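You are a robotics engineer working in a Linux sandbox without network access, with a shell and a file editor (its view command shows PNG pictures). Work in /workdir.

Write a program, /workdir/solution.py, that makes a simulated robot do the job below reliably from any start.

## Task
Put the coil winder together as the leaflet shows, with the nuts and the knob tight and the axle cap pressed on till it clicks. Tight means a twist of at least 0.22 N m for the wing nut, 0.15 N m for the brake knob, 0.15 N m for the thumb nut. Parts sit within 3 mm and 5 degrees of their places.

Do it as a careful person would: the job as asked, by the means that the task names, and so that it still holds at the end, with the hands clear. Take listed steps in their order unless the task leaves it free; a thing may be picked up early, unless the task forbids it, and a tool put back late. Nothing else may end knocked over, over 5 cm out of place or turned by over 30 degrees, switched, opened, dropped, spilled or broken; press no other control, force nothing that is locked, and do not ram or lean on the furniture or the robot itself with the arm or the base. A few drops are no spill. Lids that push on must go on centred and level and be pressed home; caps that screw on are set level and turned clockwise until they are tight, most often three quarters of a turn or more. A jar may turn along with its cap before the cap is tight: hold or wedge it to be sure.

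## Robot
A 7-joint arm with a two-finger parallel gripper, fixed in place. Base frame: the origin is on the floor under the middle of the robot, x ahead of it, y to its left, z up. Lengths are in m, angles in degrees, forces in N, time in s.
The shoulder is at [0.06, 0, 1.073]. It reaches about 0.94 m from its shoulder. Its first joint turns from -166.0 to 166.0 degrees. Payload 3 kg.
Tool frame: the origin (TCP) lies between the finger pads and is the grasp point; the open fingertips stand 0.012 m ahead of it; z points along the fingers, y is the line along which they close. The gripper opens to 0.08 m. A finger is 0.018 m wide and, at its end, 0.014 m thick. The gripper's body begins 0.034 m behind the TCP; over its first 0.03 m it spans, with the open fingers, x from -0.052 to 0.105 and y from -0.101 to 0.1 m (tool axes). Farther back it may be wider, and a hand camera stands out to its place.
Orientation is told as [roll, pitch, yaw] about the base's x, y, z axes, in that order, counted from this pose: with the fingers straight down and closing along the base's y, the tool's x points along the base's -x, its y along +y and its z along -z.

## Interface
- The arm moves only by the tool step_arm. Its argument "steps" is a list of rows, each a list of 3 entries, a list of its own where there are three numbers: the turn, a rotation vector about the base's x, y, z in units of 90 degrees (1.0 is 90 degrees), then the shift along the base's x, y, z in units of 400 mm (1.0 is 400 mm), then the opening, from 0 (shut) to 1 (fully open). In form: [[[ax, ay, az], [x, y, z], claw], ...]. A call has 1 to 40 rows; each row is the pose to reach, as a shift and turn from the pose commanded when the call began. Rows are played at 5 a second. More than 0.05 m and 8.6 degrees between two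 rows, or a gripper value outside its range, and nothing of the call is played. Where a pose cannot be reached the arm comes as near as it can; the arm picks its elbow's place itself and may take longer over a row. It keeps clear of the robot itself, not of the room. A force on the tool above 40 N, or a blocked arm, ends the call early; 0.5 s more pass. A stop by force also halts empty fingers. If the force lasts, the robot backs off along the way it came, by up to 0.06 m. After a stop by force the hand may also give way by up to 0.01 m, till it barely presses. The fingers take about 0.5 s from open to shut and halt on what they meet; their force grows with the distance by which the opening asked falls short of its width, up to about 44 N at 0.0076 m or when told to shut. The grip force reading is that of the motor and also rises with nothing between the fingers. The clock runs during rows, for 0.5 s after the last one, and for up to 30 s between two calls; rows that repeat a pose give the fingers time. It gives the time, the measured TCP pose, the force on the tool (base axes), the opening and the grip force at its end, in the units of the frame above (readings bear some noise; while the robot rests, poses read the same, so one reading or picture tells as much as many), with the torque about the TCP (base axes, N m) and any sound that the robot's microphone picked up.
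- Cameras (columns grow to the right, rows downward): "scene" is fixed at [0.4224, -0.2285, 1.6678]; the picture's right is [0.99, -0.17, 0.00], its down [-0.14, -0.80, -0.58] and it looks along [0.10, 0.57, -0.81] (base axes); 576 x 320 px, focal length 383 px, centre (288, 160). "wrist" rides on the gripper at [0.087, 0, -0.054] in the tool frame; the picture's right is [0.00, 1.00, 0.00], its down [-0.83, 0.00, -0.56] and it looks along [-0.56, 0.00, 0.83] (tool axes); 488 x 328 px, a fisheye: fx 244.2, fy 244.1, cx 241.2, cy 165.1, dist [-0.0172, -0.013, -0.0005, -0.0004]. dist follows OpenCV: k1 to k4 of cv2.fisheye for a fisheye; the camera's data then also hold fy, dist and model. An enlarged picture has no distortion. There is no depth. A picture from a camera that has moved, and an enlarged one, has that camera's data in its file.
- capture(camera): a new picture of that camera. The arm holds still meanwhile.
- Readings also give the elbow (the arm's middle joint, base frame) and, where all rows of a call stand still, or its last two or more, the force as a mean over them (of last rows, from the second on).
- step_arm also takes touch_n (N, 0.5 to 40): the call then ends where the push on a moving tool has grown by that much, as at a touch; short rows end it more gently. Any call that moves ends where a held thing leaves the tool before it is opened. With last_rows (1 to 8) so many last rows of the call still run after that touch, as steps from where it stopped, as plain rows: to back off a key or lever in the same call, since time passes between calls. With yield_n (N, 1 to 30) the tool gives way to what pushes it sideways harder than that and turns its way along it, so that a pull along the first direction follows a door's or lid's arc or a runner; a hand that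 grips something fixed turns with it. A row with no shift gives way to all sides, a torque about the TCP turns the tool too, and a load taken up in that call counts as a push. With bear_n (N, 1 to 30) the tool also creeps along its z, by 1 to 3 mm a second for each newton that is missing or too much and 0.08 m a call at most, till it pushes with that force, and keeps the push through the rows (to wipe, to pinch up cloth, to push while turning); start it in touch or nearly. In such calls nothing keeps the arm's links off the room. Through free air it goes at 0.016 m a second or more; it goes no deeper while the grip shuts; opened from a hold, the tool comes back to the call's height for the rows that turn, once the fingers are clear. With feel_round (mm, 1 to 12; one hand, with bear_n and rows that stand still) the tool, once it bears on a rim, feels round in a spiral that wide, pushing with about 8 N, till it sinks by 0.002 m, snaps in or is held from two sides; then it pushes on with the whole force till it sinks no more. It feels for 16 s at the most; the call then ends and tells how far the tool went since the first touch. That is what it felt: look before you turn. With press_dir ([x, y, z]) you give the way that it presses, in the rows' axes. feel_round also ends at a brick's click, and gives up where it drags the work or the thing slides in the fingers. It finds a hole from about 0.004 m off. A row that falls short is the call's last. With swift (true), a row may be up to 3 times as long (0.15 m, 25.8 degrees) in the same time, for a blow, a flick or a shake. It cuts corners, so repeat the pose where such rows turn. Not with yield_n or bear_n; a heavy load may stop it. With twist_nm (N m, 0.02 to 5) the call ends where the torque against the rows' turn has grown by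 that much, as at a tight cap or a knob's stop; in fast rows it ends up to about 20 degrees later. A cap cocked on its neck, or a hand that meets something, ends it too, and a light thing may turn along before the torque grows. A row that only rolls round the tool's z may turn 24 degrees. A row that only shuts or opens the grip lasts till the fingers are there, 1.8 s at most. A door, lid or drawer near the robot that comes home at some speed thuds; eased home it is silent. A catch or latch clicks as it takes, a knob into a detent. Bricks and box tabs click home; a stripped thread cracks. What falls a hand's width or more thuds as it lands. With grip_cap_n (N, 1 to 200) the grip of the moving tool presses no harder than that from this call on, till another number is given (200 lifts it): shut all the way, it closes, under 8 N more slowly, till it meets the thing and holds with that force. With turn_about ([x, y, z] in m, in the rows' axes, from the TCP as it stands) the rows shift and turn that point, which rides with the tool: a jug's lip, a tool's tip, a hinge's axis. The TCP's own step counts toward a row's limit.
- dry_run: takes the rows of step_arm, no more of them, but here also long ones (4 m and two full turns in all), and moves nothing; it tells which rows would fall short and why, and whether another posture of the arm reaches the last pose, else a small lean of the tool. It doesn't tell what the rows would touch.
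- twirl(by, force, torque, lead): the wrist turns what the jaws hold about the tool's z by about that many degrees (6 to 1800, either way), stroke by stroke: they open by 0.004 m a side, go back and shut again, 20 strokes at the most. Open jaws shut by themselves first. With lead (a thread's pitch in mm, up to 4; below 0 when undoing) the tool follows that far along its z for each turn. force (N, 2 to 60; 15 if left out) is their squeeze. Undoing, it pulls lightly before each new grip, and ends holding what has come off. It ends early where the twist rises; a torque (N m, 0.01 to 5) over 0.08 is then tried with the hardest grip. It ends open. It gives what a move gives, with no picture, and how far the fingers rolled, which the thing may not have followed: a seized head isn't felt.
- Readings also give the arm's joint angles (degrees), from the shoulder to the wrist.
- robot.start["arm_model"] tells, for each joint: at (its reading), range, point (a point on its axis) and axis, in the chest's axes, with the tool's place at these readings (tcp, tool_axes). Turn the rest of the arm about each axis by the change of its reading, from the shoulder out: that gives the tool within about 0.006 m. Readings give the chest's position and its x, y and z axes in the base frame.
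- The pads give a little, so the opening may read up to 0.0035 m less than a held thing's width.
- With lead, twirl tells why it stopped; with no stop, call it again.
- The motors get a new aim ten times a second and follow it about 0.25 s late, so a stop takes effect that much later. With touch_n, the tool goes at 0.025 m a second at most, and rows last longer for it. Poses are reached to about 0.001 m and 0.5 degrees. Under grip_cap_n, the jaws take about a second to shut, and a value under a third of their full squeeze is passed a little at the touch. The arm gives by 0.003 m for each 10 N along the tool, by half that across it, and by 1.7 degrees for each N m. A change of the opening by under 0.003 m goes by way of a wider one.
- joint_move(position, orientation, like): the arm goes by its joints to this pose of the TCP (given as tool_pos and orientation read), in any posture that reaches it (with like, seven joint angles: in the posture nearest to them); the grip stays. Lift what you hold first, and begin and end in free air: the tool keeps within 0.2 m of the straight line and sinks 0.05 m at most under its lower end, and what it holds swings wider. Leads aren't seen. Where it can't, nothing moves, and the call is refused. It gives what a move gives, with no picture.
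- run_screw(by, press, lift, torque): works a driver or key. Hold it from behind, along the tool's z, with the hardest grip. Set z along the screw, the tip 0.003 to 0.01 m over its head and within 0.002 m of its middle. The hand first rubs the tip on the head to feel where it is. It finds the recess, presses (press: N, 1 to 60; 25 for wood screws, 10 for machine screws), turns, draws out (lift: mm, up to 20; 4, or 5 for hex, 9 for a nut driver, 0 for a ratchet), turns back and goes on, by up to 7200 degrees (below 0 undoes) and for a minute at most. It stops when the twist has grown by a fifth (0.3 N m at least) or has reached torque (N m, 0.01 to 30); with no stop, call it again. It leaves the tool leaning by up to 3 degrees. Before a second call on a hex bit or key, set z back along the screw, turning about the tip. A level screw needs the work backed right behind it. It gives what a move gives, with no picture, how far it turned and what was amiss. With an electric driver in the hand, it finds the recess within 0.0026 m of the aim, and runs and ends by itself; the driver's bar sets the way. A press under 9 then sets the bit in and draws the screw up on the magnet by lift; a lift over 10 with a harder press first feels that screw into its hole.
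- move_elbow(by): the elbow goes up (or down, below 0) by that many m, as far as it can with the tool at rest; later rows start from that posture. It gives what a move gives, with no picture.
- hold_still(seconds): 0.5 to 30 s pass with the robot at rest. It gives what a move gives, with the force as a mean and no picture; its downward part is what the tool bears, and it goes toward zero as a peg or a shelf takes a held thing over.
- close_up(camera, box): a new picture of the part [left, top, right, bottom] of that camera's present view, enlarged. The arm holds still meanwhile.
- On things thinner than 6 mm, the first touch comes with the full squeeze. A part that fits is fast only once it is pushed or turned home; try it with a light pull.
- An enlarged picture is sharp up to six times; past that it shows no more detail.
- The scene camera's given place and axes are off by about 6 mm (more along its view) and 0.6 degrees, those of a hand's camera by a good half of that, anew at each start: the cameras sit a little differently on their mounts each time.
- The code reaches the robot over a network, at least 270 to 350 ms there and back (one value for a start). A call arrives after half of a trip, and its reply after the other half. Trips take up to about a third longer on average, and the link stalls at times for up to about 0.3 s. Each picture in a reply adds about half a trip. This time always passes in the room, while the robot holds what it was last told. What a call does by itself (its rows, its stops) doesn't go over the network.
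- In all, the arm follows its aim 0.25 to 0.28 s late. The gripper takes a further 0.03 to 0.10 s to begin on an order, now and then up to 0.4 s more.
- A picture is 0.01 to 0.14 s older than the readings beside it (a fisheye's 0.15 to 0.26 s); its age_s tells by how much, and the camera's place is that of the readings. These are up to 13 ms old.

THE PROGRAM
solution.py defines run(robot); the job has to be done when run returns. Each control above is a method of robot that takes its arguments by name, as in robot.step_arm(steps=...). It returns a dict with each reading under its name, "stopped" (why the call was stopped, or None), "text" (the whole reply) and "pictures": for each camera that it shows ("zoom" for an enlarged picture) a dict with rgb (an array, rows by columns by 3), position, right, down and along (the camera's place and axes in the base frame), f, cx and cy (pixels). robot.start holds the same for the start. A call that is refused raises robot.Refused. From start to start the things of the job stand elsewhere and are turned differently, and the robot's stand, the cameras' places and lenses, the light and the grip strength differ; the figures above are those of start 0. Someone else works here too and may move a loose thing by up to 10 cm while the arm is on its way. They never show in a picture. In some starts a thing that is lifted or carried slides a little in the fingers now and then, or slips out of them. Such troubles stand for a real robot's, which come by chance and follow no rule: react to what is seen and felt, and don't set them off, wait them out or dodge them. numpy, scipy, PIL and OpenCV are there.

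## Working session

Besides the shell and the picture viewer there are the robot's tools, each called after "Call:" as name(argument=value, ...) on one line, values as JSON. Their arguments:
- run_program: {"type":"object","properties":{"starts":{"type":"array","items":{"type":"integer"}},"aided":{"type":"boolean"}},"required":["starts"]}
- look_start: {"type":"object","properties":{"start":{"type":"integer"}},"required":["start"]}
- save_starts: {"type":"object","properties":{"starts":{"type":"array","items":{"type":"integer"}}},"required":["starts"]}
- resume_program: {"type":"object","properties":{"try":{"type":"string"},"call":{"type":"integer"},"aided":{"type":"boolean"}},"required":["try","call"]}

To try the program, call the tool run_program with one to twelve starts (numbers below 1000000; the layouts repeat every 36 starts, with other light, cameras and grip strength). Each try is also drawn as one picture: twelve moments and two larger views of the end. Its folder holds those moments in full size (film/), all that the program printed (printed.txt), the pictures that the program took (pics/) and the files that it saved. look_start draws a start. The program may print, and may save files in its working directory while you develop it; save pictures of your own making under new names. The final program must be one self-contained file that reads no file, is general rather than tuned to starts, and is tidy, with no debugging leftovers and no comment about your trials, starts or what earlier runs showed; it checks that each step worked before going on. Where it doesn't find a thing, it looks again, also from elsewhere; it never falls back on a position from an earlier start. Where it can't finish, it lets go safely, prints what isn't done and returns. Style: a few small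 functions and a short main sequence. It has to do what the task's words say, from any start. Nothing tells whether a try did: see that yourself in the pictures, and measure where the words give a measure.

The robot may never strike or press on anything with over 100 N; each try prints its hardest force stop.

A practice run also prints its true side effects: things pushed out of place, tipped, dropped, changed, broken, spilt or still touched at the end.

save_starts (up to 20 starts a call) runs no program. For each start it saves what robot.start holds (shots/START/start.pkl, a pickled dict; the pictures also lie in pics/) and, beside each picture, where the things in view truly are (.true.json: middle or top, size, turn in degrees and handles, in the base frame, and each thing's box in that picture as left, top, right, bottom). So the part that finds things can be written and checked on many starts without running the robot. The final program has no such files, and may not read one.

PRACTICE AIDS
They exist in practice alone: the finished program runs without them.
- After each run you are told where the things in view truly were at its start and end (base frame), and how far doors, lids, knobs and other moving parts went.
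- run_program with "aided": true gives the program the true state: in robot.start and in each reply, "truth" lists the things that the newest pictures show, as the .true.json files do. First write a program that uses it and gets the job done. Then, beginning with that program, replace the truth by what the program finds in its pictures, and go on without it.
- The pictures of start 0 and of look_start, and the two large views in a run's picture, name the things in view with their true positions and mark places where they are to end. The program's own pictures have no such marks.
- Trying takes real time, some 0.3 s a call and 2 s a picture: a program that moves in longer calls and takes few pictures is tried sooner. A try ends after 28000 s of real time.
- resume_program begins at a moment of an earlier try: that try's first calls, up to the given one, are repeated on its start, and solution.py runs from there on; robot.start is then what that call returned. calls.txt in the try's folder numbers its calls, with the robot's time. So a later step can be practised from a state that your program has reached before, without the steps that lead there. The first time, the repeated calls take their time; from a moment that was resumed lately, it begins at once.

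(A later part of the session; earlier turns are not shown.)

View /workdir/v/a.png

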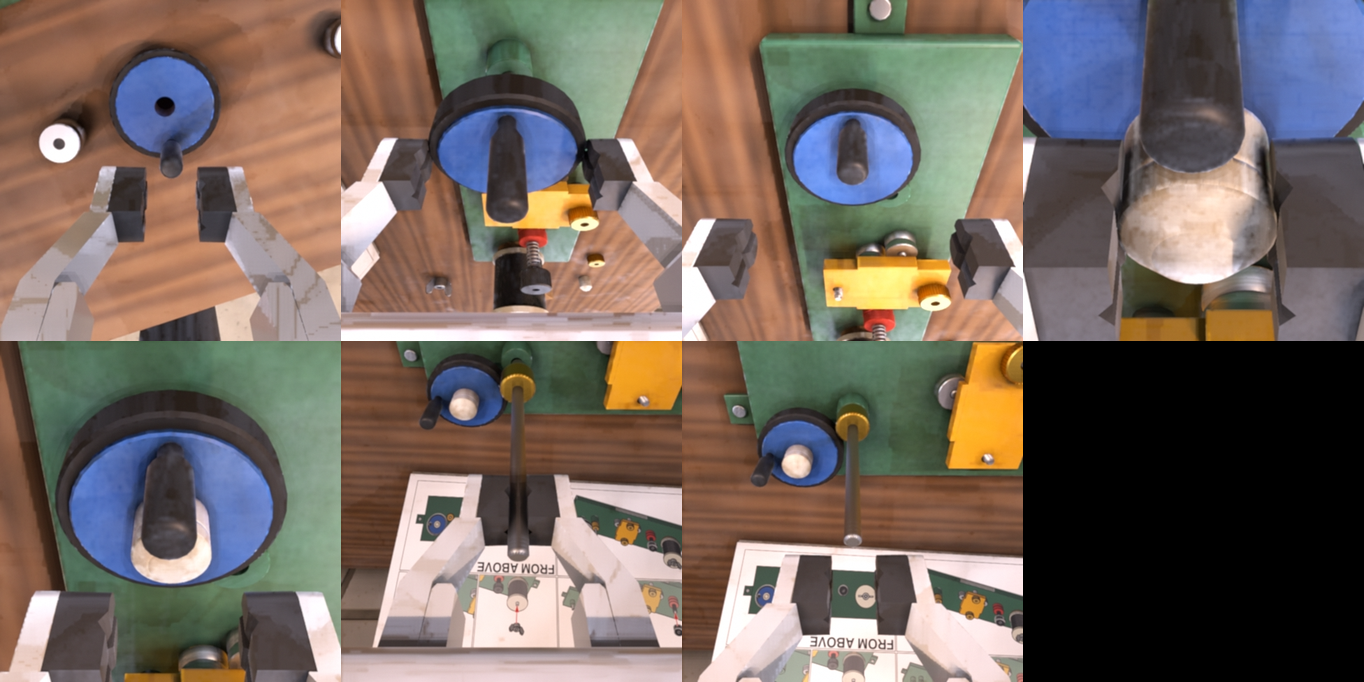

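```bash
cd /workdir; ls -la; ls data shots runs 2>/dev/null | head -80; cat xlib.py; cat geo.py
```

```text
total 100
drwxr-xr-x  8 agent agent 4096 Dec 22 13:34 .
drwxr-xr-x 22 root  root  4096 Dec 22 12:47 ..
-rw-r--r--  1 agent agent 3344 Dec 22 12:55 ba0.py
drwxr-xr-x  2 agent agent 4096 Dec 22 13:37 data
-rw-r--r--  1 agent agent  278 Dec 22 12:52 dump.py
-rw-r--r--  1 agent agent  592 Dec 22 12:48 e1.py
-rw-r--r--  1 agent agent 1852 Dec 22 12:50 e2.py
-rw-r--r--  1 agent agent  914 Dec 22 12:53 e3.py
-rw-r--r--  1 agent agent 1219 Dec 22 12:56 e4.py
-rw-r--r--  1 agent agent  704 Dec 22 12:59 e5.py
-rw-r--r--  1 agent agent 2577 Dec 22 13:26 e5lib.py
-rw-r--r--  1 agent agent 1118 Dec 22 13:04 e6.py
-rw-r--r--  1 agent agent  760 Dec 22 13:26 e7.py
-rw-r--r--  1 agent agent 1357 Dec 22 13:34 e8.py
-rw-r--r--  1 agent agent  961 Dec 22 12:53 geo.py
-rw-r--r--  1 agent agent  951 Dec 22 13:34 m1.py
-rw-r--r--  1 agent agent  525 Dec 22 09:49 mont.py
drwxr-xr-x  2 agent agent 4096 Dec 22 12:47 pics
drwxr-xr-x 12 agent agent 4096 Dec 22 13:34 runs
drwxr-xr-x 22 agent agent 4096 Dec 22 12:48 shots
-rw-r--r--  1 agent agent 7455 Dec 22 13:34 solution.py
drwxr-xr-x  3 agent agent 4096 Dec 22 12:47 start0
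drwxr-xr-x  2 agent agent 4096 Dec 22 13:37 v
-rw-r--r--  1 agent agent 3521 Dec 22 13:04 xlib.py
data:
bases.pkl
e1.pkl
e2.pkl
e3.pkl
e5.pkl
e6.pkl
e7.pkl
e8.pkl

runs:
002_start0
003_start0
004_start0
005_start0
006_start0
007_start0
008_start0
009_start0
010_start0
011_start0

shots:
0
1
10
11
12
13
14
15
16
17
18
19
2
3
4
5
6
7
8
9
import numpy as np, pickle, time, cv2
from scipy.spatial.transform import Rotation as Rot
R0=np.diag([-1.,1.,-1.])
def rotz(d): return Rot.from_euler('z',d,degrees=True).as_matrix()
def ori2R(o): return Rot.from_euler('xyz',o,degrees=True).as_matrix()@R0
def R2ori(R): return Rot.from_matrix(R@R0).as_euler('xyz',degrees=True)
def toolR(yaw,pitch=0,roll=0): return ori2R([roll,pitch,yaw])
class Arm:
    def __init__(s,robot):
        s.r=robot; s.last=robot.start if 'tool_pos' in robot.start else robot.hold_still(seconds=.5); s.sync(); s.g=min(1,s.last['opening']/0.08); s.log=[]
    def sync(s):
        s.p=np.array(s.last['tool_pos']); s.R=ori2R(s.last['orientation'])
    def rows(s,way,step=0.04,ang=8):
        rows=[];p0,R0_,g0=s.p,s.R,s.g
        for p,R,g in way:
            p=np.array(p,float)
            rv=Rot.from_matrix(R@R0_.T).as_rotvec()
            n=int(max(1,np.ceil(np.linalg.norm(p-p0)/step),np.ceil(np.degrees(np.linalg.norm(rv))/ang)))
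            for i in range(1,n+1):
                Ri=Rot.from_rotvec(rv*i/n).as_matrix()@R0_
                rows.append((p0+(p-p0)*i/n,Ri,g))
            p0,R0_=p,R
        return rows
    def play(s,rows,**kw):
        for k in range(0,len(rows),40):
            ch=rows[k:k+40]
            st=[[list(Rot.from_matrix(R@s.R.T).as_rotvec()/(np.pi/2)),list((p-s.p)/0.4),float(g)] for p,R,g in ch]
            t=time.time()
            s.last=s.r.step_arm(steps=st,**kw)
            s.p,s.R,s.g=ch[-1]
            L=s.last
            if kw or L['stopped']: print(' t=%.0f'%L['time'],*kw.items(),'e',np.round((np.array(L['tool_pos'])-s.p)*1000,1),'z',round(L['tool_pos'][2]*1000-740,1),'F',L['contact_force'],'T',L['ft_torque'][2],'op',L['opening'],L['grip_force'],'q7',L['joint angles'][6],(L['stopped'] or '')[:60],[l for l in L['text'].split('\n') if 'sound' in l or 'reach' in l or 'hear' in l or 'click' in l])
            if L['stopped'] or any('out of reach' in k for k in L):
                s.sync(); break
        return s.last
    def go(s,p=None,R=None,g=None,step=0.04,hold=0,**kw):
        p=s.p if p is None else p; R=s.R if R is None else R; g=s.g if g is None else g
        rows=s.rows([(p,R,g)],step)
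        return s.play(rows+[rows[-1]]*hold,**kw)
    def shot(s,tag,box=None,cam='wrist'):
        r=s.r.capture(camera=cam) if box is None else s.r.close_up(camera=cam,box=[int(round(b)) for b in box])
        pic=r['pictures'][cam if box is None else 'zoom']
        s.log.append(dict(tag=tag,cam=cam,box=box,pic=pic,tool_pos=s.last['tool_pos'],orientation=s.last['orientation'],q=s.last['joint angles'],cmd=(s.p,s.R),truth=r.get('truth'),opening=s.last['opening']))
        return pic
    def zoom_at(s,tag,P,k):
        Rt=ori2R(s.last['orientation']); c=np.array(s.last['tool_pos'])+Rt@[0.087,0,-0.054]
        d=np.array([[0,1,0],[-.8258,0,-.564],[-.564,0,.8258]])@Rt.T@(np.array(P)-c)
        th=np.arctan2(np.hypot(d[0],d[1]),d[2]); thd=th*(1-.0172*th**2-.013*th**4)
        u,v=np.array([241.2,165.1])+244.2*thd*d[:2]/max(1e-9,np.hypot(d[0],d[1]))
        w,h=244/k,164/k
        u=np.clip(u,w,488-w);v=np.clip(v,h,328-h)
        return s.shot(tag,[u-w,v-h,u+w,v+h])
    def save(s,n='log.pkl'): pickle.dump(s.log,open(n,'wb'))
    def view(s,P,yaw,dist,pitch=0,off=0,**kw):
        """camera looks at P from dist; off: degrees under the optical axis towards vertical"""
        R=toolR(yaw,pitch); a=np.radians(34.33-off)
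        c=np.array(P)-dist*(R@[-np.sin(a),0,np.cos(a)])
        return s.go(c-R@[0.087,0,-0.054],R,**kw)
import numpy as np, cv2
from scipy.spatial.transform import Rotation as Rot
def axes(p): return np.array([p['right'],p['down'],p['along']])
def project(p,P):
    d=(np.asarray(P)-p['position'])@axes(p).T
    if p.get('model')=='fisheye':
        r=np.hypot(d[...,0],d[...,1])+1e-12; th=np.arctan2(r,d[...,2]); th=np.minimum(th,1.5)
        k=p['dist']; s=th*(1+k[0]*th**2+k[1]*th**4+k[2]*th**6+k[3]*th**8)/r
    else: s=1/np.maximum(d[...,2],1e-6)
    return d[...,:2]*s[...,None]*p['f']+[p['cx'],p['cy']]
def back(p,u,v,z):
    d=np.array([(u-p['cx'])/p['f'],(v-p['cy'])/p['f'],1])@axes(p); return p['position']+d*(z-p['position'][2])/d[2]
def rect(p,c,yaw,xr,yr,z,res):
    X,Y=np.meshgrid(np.arange(xr[0],xr[1],res),np.arange(yr[1],yr[0],-res))
    a=np.radians(yaw); P=np.dstack([c[0]+X*np.cos(a)-Y*np.sin(a),c[1]+X*np.sin(a)+Y*np.cos(a),X*0+z])
    uv=project(p,P).astype(np.float32)-.5
    return cv2.remap(p['rgb'],uv[...,0],uv[...,1],cv2.INTER_CUBIC),P
```

```bash
cd /workdir; cat e5lib.py; cat e8.py; cat ba0.py; cat m1.py; cat mont.py; cat dump.py
```

```text
O=np.array([0.51632,0.44225,0.74]); RB=rotz(-45); Z=np.array([0,0,1.])
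def W(x,y,z): return O+RB@np.array([x,y,z])/1000
SKIP=('chest','elbow','joint','contact','grip','mean','ft_','open')
def show(r): print('   >>',' | '.join(l for l in r['text'].split('\n') if not l.startswith(SKIP)))
def up(a,z=0.88): a.go([a.p[0],a.p[1],z])
def turnto(a,p,yaw,pitch=0):
    y0=a.yaw if hasattr(a,'yaw') else R2ori(a.R)[2]; p0=a.p; p=np.array(p); t0=R2ori(a.R)[1]
    a.play(a.rows([(p0+(p-p0)*k/3,toolR(y0+(yaw-y0)*k/3,t0+(pitch-t0)*k/3),a.g) for k in (1,2,3)])); a.yaw=yaw
def pick(a,n,xy,yaw,w,tip,force=20,pitch=0,zs=0.88):
    print('PICK',n)
    a.g=min(1,(w+14)/80); turnto(a,[*xy,zs],yaw,pitch)
    z=.752+tip/1000
    a.go([*xy,z+.03]); a.go([*xy,z],step=.004,hold=2,touch_n=8)
    a.go(g=0,hold=1,grip_cap_n=force); a.dz=a.last['tool_pos'][2]-.74; a.dxy=np.array(a.last['tool_pos'][:2])-xy
    a.go([*xy,z+.03],step=.01); up(a,zs)
def place(a,n,x,y,yaw,ztop,zend,k=5,pitch=0,zs=0.88):
    print('PLACE',n)
    turnto(a,W(x,y,zs*1000-740),yaw,pitch)
    a.go(W(x,y,ztop+10)+Z*a.dz); a.go(W(x,y,ztop+3)+Z*a.dz,step=.002,hold=2,touch_n=5)
    a.zoom_at(n,a.p-Z*.01,k)
    r=a.go(W(x,y,zend)+Z*a.dz,step=.001,touch_n=5)
    zb=(r['tool_pos'][2]-a.dz-.74)*1000; print('   bottom at',round(zb,1),'top',ztop)
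    if zb>ztop-1.5:
        r=a.go(hold=1,bear_n=8,feel_round=4); show(r); a.sync(); a.R=toolR(yaw,pitch)
        r=a.go([a.p[0],a.p[1],.74+zend/1000+a.dz],step=.001,touch_n=5); print('   bottom at',round((r['tool_pos'][2]-a.dz-.74)*1000,1))
def letgo(a,n,k=3,zs=.88):
    a.go(g=min(1,(a.last['opening']+.008)/.08),hold=1); P=a.p.copy()
    a.go(a.p+Z*.035,step=.01); a.zoom_at(n+' done',P-Z*.01,k); up(a,zs)

def tru(a,n,P):
    T=a.r.capture(camera='wrist')['truth']
    print('   truth',[(t['centre'],t['yaw'],t['tilt'],t['foot_top_z']) for t in T if n in t['name'] and np.hypot(*(np.array(t['centre'][:2])-P[:2]))<.02])
def screw(a,n_,y0,stroke,pitch,wopen,force,n=14):
    for i in range(n):
        p=a.p.copy(); k=int(np.ceil(stroke/20))
        r=a.play([(p-Z*pitch/1000*stroke/360*j/k,toolR(y0-stroke*j/k),0) for j in range(1,k+1)],twist_nm=0.12)
        if r['stopped']: break
        p=a.p; g=wopen/80
        a.play([(p,a.R,g)]+[(p,toolR(y0-stroke*(k-j)/k),g) for j in range(1,k+1)]+[(p,toolR(y0),g)]*2+[(p,toolR(y0),0)])
    tru(a,n_,a.p)
    for t in (0.15,0.22,0.3,0.3,0.4,0.5,0.7,1.0):
        r=a.r.twirl(by=60,force=20,torque=t,lead=pitch); print(t,end=''); show(r); a.last=r; a.sync(); a.g=r['opening']/.08; tru(a,n_,a.p)
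    a.yaw=(R2ori(a.R)[2]+80)%360-80
def run(robot):
    a=Arm(robot); t0=time.time()
    try:
        up(a,.92); a.g=0; a.yaw=45
        # drag a roller by pressing on it
        turnto(a,[.621,.191,.9],199,25); a.go([.621,.191,.78]); a.go([.621,.191,.76],step=.002,touch_n=3)
        a.go(a.p-Z*.0015); a.go(a.p-[.04,.013,0],step=.005,touch_n=15); print(a.p); up(a,.9); tru(a,'roller',a.p)
        pick(a,'wheel',(.8482,.3451),204,10,24,30,zs=.88,pitch=26); print(a.last['joint angles'])
        P=W(130,-150,0); turnto(a,P+Z*.14,204,26); a.go(P+Z*(a.dz+.01)); a.go(P+Z*(a.dz-.003),step=.002,touch_n=4); letgo(a,'wheel',2)
        T=[t for t in robot.capture(camera='wrist')['truth'] if 'wheel' in t['name']][0]; print(T)
        pick(a,'wheel',T['centre'][:2],T['yaw']+180,58,1.5,30); place(a,'wheel',133,24,135,60,30,2,zs=.9); letgo(a,'wheel',2,.9); tru(a,'wheel',a.p)
        up(a,.92);pick(a,'cap',(.244,.581),39,18,3,30,zs=.92); place(a,'cap',133,24,135,60,45,zs=.92); tru(a,'cap',a.p)
        a.go(hold=1,grip_cap_n=200)
        for f in (10,15,20,30):
            r=a.go(a.p-Z*.012,step=.001,touch_n=f); show(r); tru(a,'cap',a.p)
        letgo(a,'cap',zs=.95)
        pick(a,'mandrel',(.306,.631),70,6,108,30,zs=.95); a.dz-=.008
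        place(a,'mandrel',98,4,45,36.3,10,2,zs=1.0); letgo(a,'mandrel',2,zs=.97); tru(a,'mandrel',a.p)
    finally: a.save()
    print('##',time.time()-t0)
import pickle,sys
from geo import *
from xlib import ori2R
from scipy.optimize import least_squares
from scipy.ndimage import map_coordinates,gaussian_filter1d
np.set_printoptions(suppress=True,linewidth=200)
L=pickle.load(open('data/e3.pkl','rb'))[:16]
F={'spool':(-136.4,-2,80.4,4),'brake':(-72.7,-14.4,56.2,3),'sn':(3,-48.2,38,3),'sf':(3,23.6,38,3),'p1':(35,-23.3,22,3),'p2':(3,-23.3,22,3),'p3':(-29,-23.3,22,3),'p4':(19,-1.3,22,3),'p5':(-13,-1.3,22,3),'hole':(99.6,-9.8,35.3,4),'axle':(136.3,11.1,58.8,4)}
names=list(F); Rb=Rot.from_euler('z',-45.18,degrees=True).as_matrix(); c0=np.array([0.52452518,0.45218182,0.74])
X0=np.array([[*(c0+Rb@np.array(f[:3])/1000),f[3]/1000] for f in F.values()])
CA=np.array([[0,1,0],[-.8258,0,-.564],[-.564,0,.8258]]); CP=np.array([.087,0,-.054])
def cam(l,h,mode):
    p=dict(l['pic'])
    A=Rot.from_matrix(axes(p)).as_matrix(); pos=p['position']
    R=ori2R(l['orientation']); A2=CA@R.T; pos2=l['tool_pos']+R@CP
    if mode==1: A,pos=A2,pos2
    if mode==2: A=Rot.from_matrix((A+A2)/2).as_matrix(); pos=(pos+pos2)/2
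    p['position']=pos+h[:3]@CA.T@A
    p['right'],p['down'],p['along']=Rot.from_rotvec(h[3:6]).as_matrix()@A
    p['f']=p['f']*(1+h[6])
    return p
for mode in (0,1,2):
    x=np.r_[np.zeros(7),X0.ravel()]
    # blob centres first
    obs=[]
    for it in range(7):
        obs=[]; X=x[7:].reshape(-1,4)
        for i,l in enumerate(L):
            p=cam(l,x[:7],mode); f=p['rgb'].astype(float)
            for k,n in enumerate(names):
                uv=project(p,X[k,:3])
                if uv.min()<35 or uv.max()>453: continue
                d=X[k,:3]-p['position']; a0=np.arctan2(d[1],d[0])
                an=a0+np.radians(np.linspace(-180,170,30) if n=='hole' else np.linspace(-100,100,30))
                U=np.c_[np.cos(an),np.sin(an),0*an]; T=np.c_[-np.sin(an),np.cos(an),0*an]
                P=X[k,:3]+U*X[k,3]; q=project(p,P); t=project(p,P+T*1e-4)-q; N=t[:,::-1]*[1,-1]; N/=np.linalg.norm(N,axis=1)[:,None]; N*=np.sign(((q-uv)*N).sum(1))[:,None]
                fld=cv2.GaussianBlur(f[...,1] if n=='hole' else f[...,1]-1.15*f[...,0],(0,0),1)
                def grad(S): return map_coordinates(fld,(S+N*.7-.5)[...,::-1].reshape(-1,2).T,order=1,mode='nearest').reshape(S.shape[:-1])-map_coordinates(fld,(S-N*.7-.5)[...,::-1].reshape(-1,2).T,order=1,mode='nearest').reshape(S.shape[:-1])
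                sh=np.mgrid[-30:31,-30:31].reshape(2,-1).T; g=grad(q[None]+sh[:,None]).mean(1); q=q+sh[g.argmax()]
                if g.max()<8: continue
                s=np.arange(-3,3.01,.1); g=gaussian_filter1d(grad(q[None]+s[:,None,None]*N),4,axis=0); e=q+s[g.argmax(0)][:,None]*N
                obs.append((i,k,U,e,N))
        def res(x):
            X=x[7:].reshape(-1,4); C=[cam(l,x[:7],mode) for l in L]
            return np.concatenate([((project(C[i],X[k,:3]+U*X[k,3])-e)*N).sum(1) for i,k,U,e,N in obs]+[x[2:3]*1e4,x[6:7]*float(sys.argv[1])])
        r=least_squares(res,x,loss='soft_l1',x_scale=1e-3); x=r.x
    print('mode',mode,'rms px',np.sqrt(np.mean(r.fun**2)),np.median(abs(r.fun)),len(obs),'handeye',(x[:3]*1000).round(2),np.degrees(x[3:6]).round(3),x[6])
    X=x[7:].reshape(-1,4); Rb=Rot.from_euler('z',-45,degrees=True).as_matrix(); c=X[5,:3].copy(); c[2]=.74; print(c)
    for n,v in zip(names,X): print('  ',n,((v[:3]-c)@Rb*1000).round(2),round(v[3]*1000,2))
import pickle
from geo import *
from PIL import Image
CA=np.array([[0,1,0],[-.8258,0,-.564],[-.564,0,.8258]])
def cal(p,h=np.array([-7.64,-1.49,6.3])/1000,r=np.radians([-0.188,-0.413,-0.145])):
    p=dict(p); A=axes(p); p['position']=p['position']+h@CA.T@A; p['right'],p['down'],p['along']=Rot.from_rotvec(r).as_matrix()@A; return p
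if __name__=='__main__':
  L=pickle.load(open('data/e2.pkl','rb'))
  out=[]
  for i,c,yaw,z,s in ((7,(.705,.053),125,8,50),(8,(.865,.356),-147,14,50),(8,(.865,.356),-147,44,50),(9,(.306,.631),-11,26,50),(10,(.396,.747),21,10,25),(10,(.396,.747),21,20,25),(13,(.244,.581),0,14,25),(5,(.492,.216),0,20,25)):
    im,_=rect(cal(L[i]['pic']),c,yaw,(-s/1000,s/1000),(-s/1000,s/1000),.74+z/1000,s/200000); im=np.ascontiguousarray(im[:400,:400])
    for k in range(0,400,40): im[k,::4]=(0,255,255); im[::4,k]=(0,255,255)
    out.append(im)
  Image.fromarray(np.vstack([np.hstack(out[:4]),np.hstack(out[4:])])).save('v/a.png')
import sys
from PIL import Image
def mont(files,out,cols=2,scale=1.0):
    ims=[Image.open(f).convert('RGB') for f in files]
    ims=[i.resize((int(i.width*scale),int(i.height*scale)),Image.LANCZOS) for i in ims]
    w=max(i.width for i in ims);h=max(i.height for i in ims)
    rows=(len(ims)+cols-1)//cols
    M=Image.new('RGB',(w*cols,h*rows))
    for k,i in enumerate(ims): M.paste(i,((k%cols)*w,(k//cols)*h))
    M.save(out)
if __name__=='__main__':
    mont(sys.argv[4:],sys.argv[1],int(sys.argv[2]),float(sys.argv[3]))
import pickle,sys,numpy as np,glob,os
from PIL import Image
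for f in glob.glob('v/t[0-9]*.png'): os.remove(f)
L=pickle.load(open(sys.argv[1],'rb'))
for i,l in enumerate(L):
    p=l['pic']; print(i,l['tag'],p['f'],end=' | ')
    Image.fromarray(p['rgb']).save(f'v/t{i:02d}.png')
```

View /workdir/start0/pics/000_scene.png

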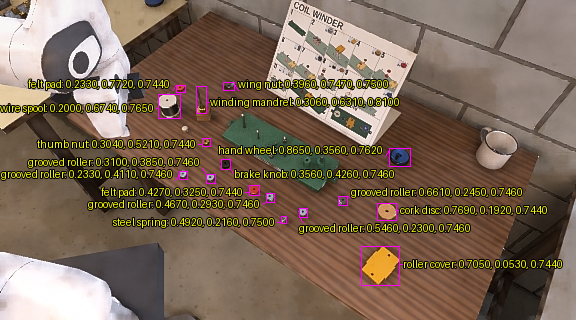

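View /workdir/start0/pics/000_wrist.png

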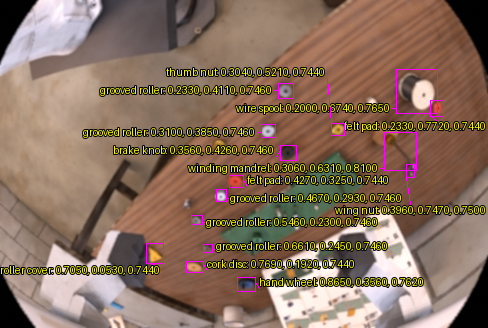

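```bash
cd /workdir; python3 dump.py data/e2.pkl; python3 mont.py v/a.png 5 0.65 v/t[0-9]*.png; ls shots/3 shots/3/pics; python3 mont.py v/b.png 3 1 shots/{1,2,3,4,5,6,7,8,9,10,11,12}/pics/*scene.png; ls -la data
```

```text
0 fing 829.0 | 1 fing 829.0 | 2 cork disc 945.3 | 3 wire spool 945.3 | 4 felt pad 1820.4 | 5 steel spring 1820.4 | 6 grooved roller 1820.4 | 7 roller cover 559.2 | 8 hand wheel 946.3 | 9 winding mandrel 559.9 | 10 wing nut 1820.4 | 11 brake knob 1820.4 | 12 thumb nut 1820.4 | 13 cap 1820.4 | shots/3:
pics
start.pkl

shots/3/pics:
000_scene.json
000_scene.png
000_scene.true.json
000_wrist.json
000_wrist.png
000_wrist.true.json
total 65384
drwxr-xr-x 2 agent agent     4096 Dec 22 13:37 .
drwxr-xr-x 8 agent agent     4096 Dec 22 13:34 ..
-rw-r--r-- 1 agent agent      636 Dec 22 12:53 bases.pkl
-rw-r--r-- 1 agent agent 11727229 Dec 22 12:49 e1.pkl
-rw-r--r-- 1 agent agent 10045301 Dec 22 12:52 e2.pkl
-rw-r--r-- 1 agent agent 16450024 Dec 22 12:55 e3.pkl
-rw-r--r-- 1 agent agent 10762774 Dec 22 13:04 e5.pkl
-rw-r--r-- 1 agent agent  9327734 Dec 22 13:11 e6.pkl
-rw-r--r-- 1 agent agent  3587565 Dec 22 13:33 e7.pkl
-rw-r--r-- 1 agent agent  5022604 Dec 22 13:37 e8.pkl
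```

View /workdir/v/a.png

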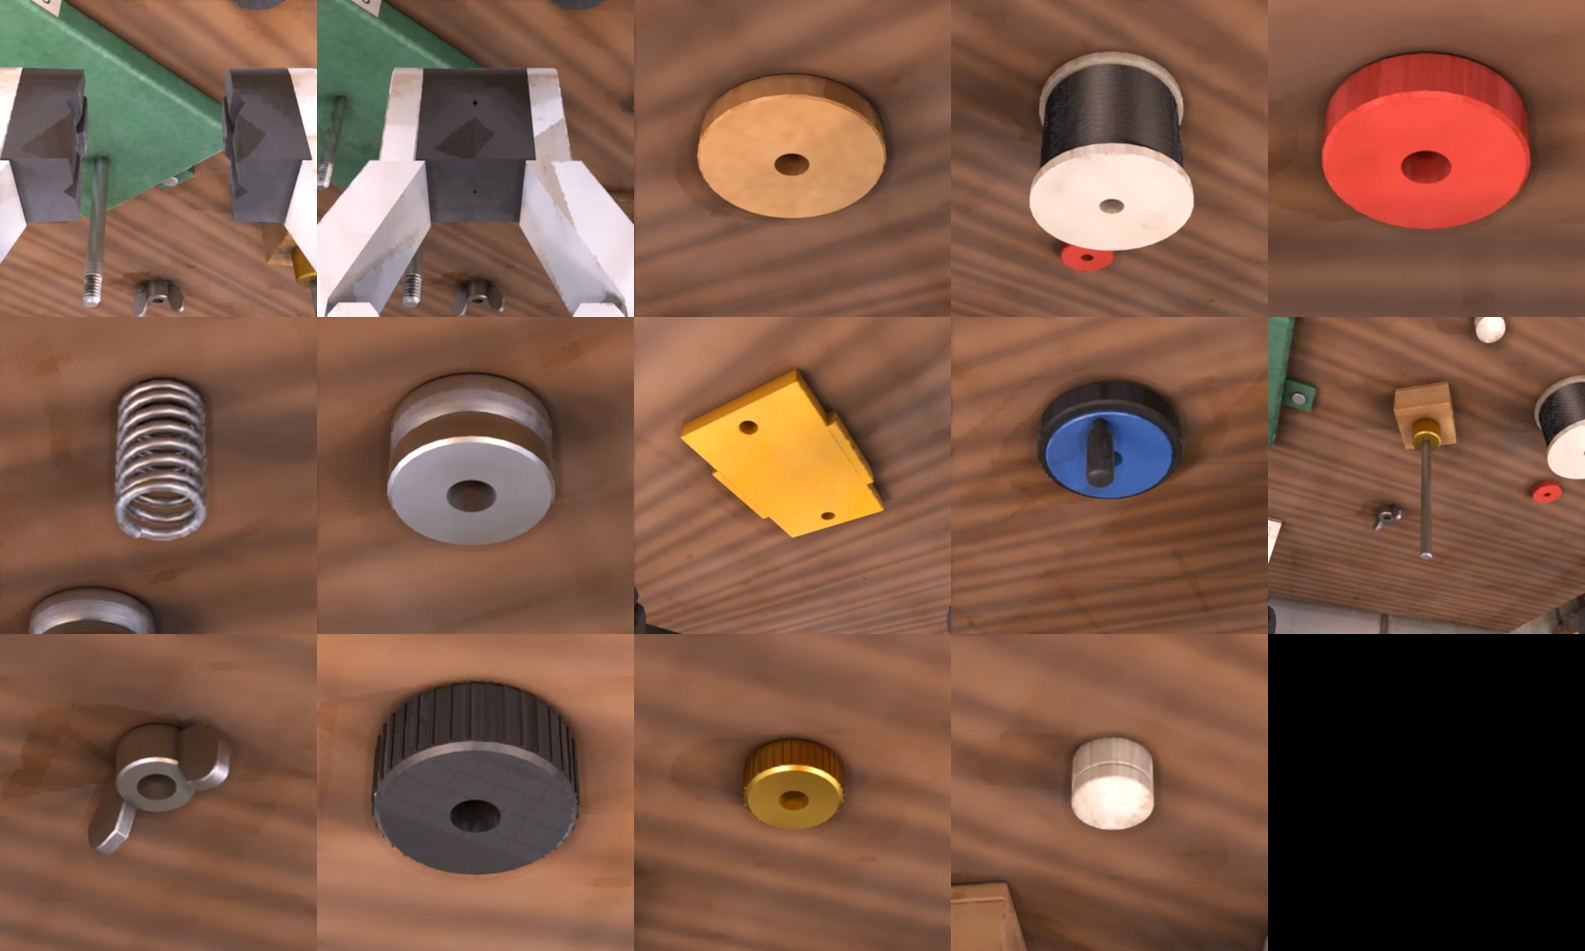

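View /workdir/v/b.png

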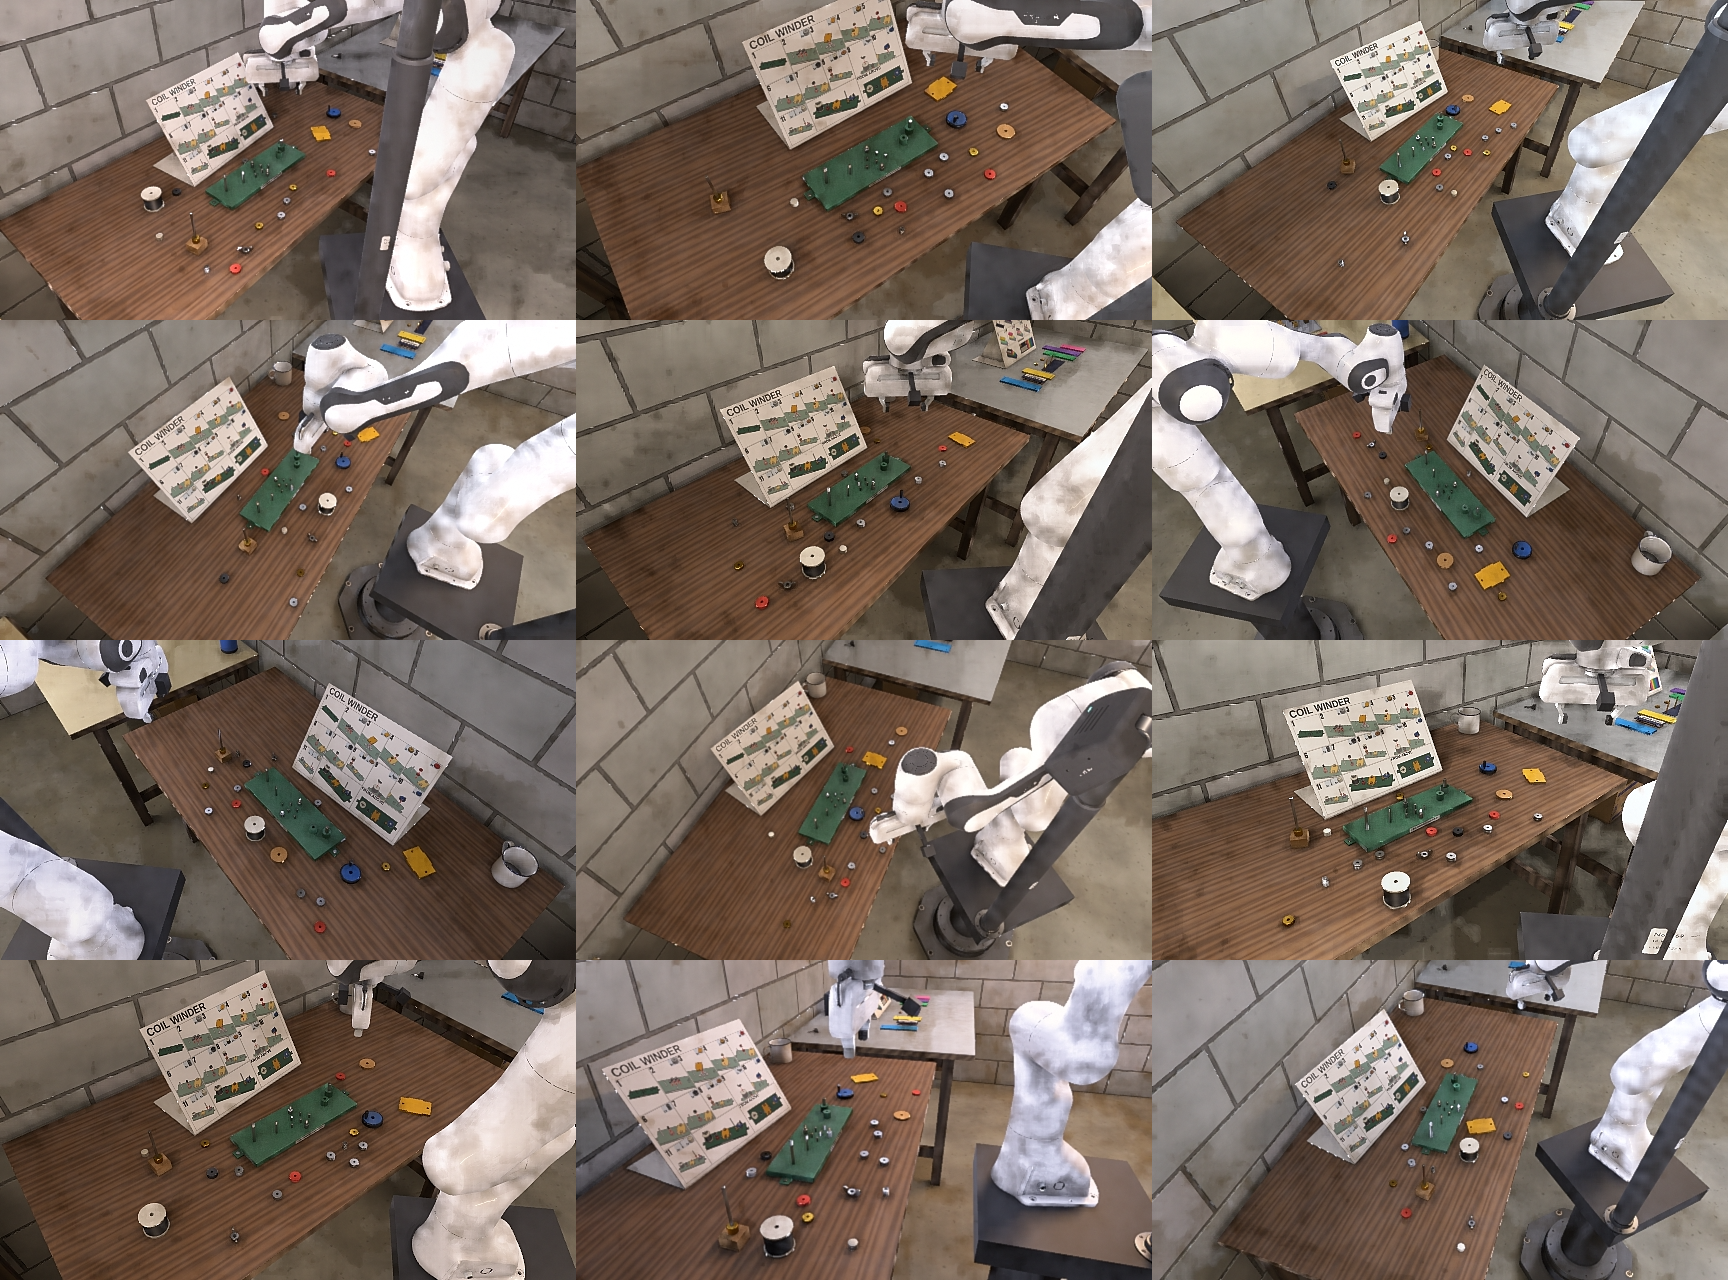

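```bash
cd /workdir; cat > st.py <<'E'
import pickle,json,numpy as np,glob
names=set()
for s in range(20):
    S=pickle.load(open(f'shots/{s}/start.pkl','rb'))
    T=[]
    for f in glob.glob(f'shots/{s}/pics/*.true.json'):
        j=json.load(open(f)); T+=j if isinstance(j,list) else j.get('things',j)
    names|={t['name'] for t in T}
    P=np.array([t['centre'] for t in T if 'leaflet' not in t['name'] and 'centre' in t])-[.06,0,0]
    r=np.hypot(P[:,0],P[:,1]);az=np.degrees(np.arctan2(P[:,1],P[:,0]))
    print(s,S['chest position'],S['tool_pos'],S['orientation'],S['joint angles'][6],'r',r.min().round(2),r.max().round(2),'az',az.min().round(),az.max().round())
print(names); print(S.keys()); print(S['arm_model']); print({k:v for k,v in S['pictures']['wrist'].items() if k!='rgb'})
E
python3 st.py; df -h /workdir | tail -1
```

```text
0 [-0.0, -0.0003, 1.0729] [0.1949, 0.3362, 1.0984] [0.0, 0.0, 0.0] 67.8 r 0.45 0.88 az 5.0 78.0
1 [-0.0001, -0.0002, 1.0731] [0.4331, 0.2976, 1.0519] [0.0, 0.0, 0.0] 38.6 r 0.37 0.8 az -2.0 90.0
2 [-0.0001, -0.0001, 1.0729] [0.3584, 0.327, 1.1015] [0.0, 0.0, 0.0] 47.5 r 0.35 0.83 az 15.0 93.0
3 [-0.0, 0.0001, 1.0731] [0.395, 0.112, 1.0871] [0.0, 0.0, 0.0] 18.2 r 0.4 0.75 az 4.0 91.0
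4 [-0.0001, -0.0, 1.0731] [0.4849, 0.0178, 1.022] [0.0, 0.0, 0.0] 2.2 r 0.32 0.77 az -44.0 53.0
5 [-0.0001, 0.0001, 1.0732] [0.4214, 0.2407, 1.0471] [0.0, 0.0, 0.0] 33.2 r 0.41 0.82 az -3.0 86.0
6 [-0.0, -0.0, 1.073] [0.3556, 0.3982, 1.0228] [0.0, 0.0, 0.0] 53.4 r 0.37 0.74 az 5.0 82.0
7 [0.0, -0.0, 1.073] [0.0979, 0.4822, 1.0934] [0.0, 0.0, 0.0] 82.7 r 0.44 0.82 az 11.0 79.0
8 [0.0001, -0.0001, 1.0729] [0.0565, 0.3698, 1.0784] [0.0, 0.0, 0.0] 80.9 r 0.39 0.74 az 6.0 89.0
9 [0.0, -0.0, 1.0731] [0.3871, 0.0999, 1.0734] [0.0, 0.0, 0.0] 19.4 r 0.44 0.79 az 11.0 87.0
10 [0.0, 0.0, 1.0731] [0.2755, -0.4191, 1.0287] [0.0, 0.0, 0.0] -62.5 r 0.29 0.69 az -87.0 3.0
11 [-0.0002, 0.0001, 1.073] [0.4151, 0.1395, 1.0883] [0.0, 0.1, 0.0] 20.6 r 0.32 0.68 az -53.0 34.0
12 [-0.0001, -0.0, 1.0731] [0.4211, 0.111, 1.0802] [0.0, 0.0, 0.0] 16.9 r 0.32 0.7 az 16.0 96.0
13 [0.0, 0.0001, 1.0731] [0.4955, -0.1042, 1.038] [0.0, 0.0, 0.0] -9.9 r 0.51 0.89 az -36.0 24.0
14 [-0.0001, 0.0001, 1.0731] [0.1275, 0.5264, 1.0847] [0.1, 0.0, 0.0] 82.5 r 0.39 0.8 az 6.0 91.0
15 [0.0, 0.0001, 1.073] [0.1144, 0.4298, 1.0935] [0.0, 0.0, 0.0] 80.2 r 0.4 0.86 az 16.0 95.0
16 [0.0002, -0.0, 1.0731] [0.4524, 0.2255, 1.0727] [0.0, 0.0, 0.0] 24.4 r 0.43 0.8 az 6.0 84.0
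17 [-0.0002, -0.0001, 1.073] [0.2433, 0.3414, 1.0384] [0.0, 0.0, 0.0] 61.3 r 0.36 0.8 az 8.0 97.0
18 [-0.0, -0.0001, 1.073] [0.4911, 0.0593, 1.0519] [0.0, 0.0, 0.0] 7.8 r 0.34 0.83 az 2.0 81.0
19 [0.0001, 0.0001, 1.073] [0.0593, 0.4036, 1.0909] [0.0, 0.0, 0.0] 82.8 r 0.46 0.85 az 11.0 88.0
{'thumb nut', 'steel spring', 'wing nut', 'brake knob', 'roller cover', 'felt pad', 'grooved roller', 'cork disc', 'wire spool', 'winding mandrel', 'hand wheel'}
dict_keys(['stopped', 'text', 'time', 'tool_pos', 'orientation', 'contact_force', 'ft_torque', 'opening', 'grip_force', 'joint angles', 'elbow', 'chest position', 'chest axes', 'pictures', 'arm_model'])
{'at': [71.26, -27.45, 17.11, 142.18, 8.63, 64.49, 82.81], 'range': [[-164.0, 164.0], [-99.0, 99.0], [-164.0, 164.0], [6.0, 174.0], [-164.0, 164.0], [-33.0, 179.0], [-209.0, 119.0]], 'point': [[0.06, 0.0, 0.0], [0.06, 0.0, 0.0], [0.0132, -0.1379, 0.2804], [0.0127, -0.0639, 0.3168], [0.0483, 0.3163, 0.2249], [0.0483, 0.3163, 0.2249], [0.0593, 0.4036, 0.1179]], 'axis': [[0.0, 0.0, 1.0], [-0.947, 0.3213, 0.0], [-0.1481, -0.4365, 0.8874], [-0.989, 0.0597, -0.1356], [0.1132, 0.8953, -0.4309], [-0.9921, 0.1253, -0.0002], [0.0001, -0.0004, -1.0]], 'slides': [False, False, False, False, False, False, False], 'tcp': [0.0593, 0.4036, 0.0179], 'tool_axes': [[-1.0, 0.0002, -0.0001], [0.0002, 1.0, -0.0004], [0.0001, -0.0004, -1.0]]}
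{'position': array([-0.0279,  0.4041,  1.1443]), 'right': array([-7.e-04,  1.e+00, -1.e-03]), 'down': array([0.8273, 0.0012, 0.5617]), 'along': array([ 5.617e-01, -4.000e-04, -8.273e-01]), 'f': 244.2, 'cx': 241.2, 'cy': 165.1, 'fy': 244.1, 'dist': array([-0.0172, -0.013 , -0.0005, -0.0004]), 'model': 'fisheye', 'age_s': 0.187}
/dev/vda        252G  1.7G   80G   2% /
```

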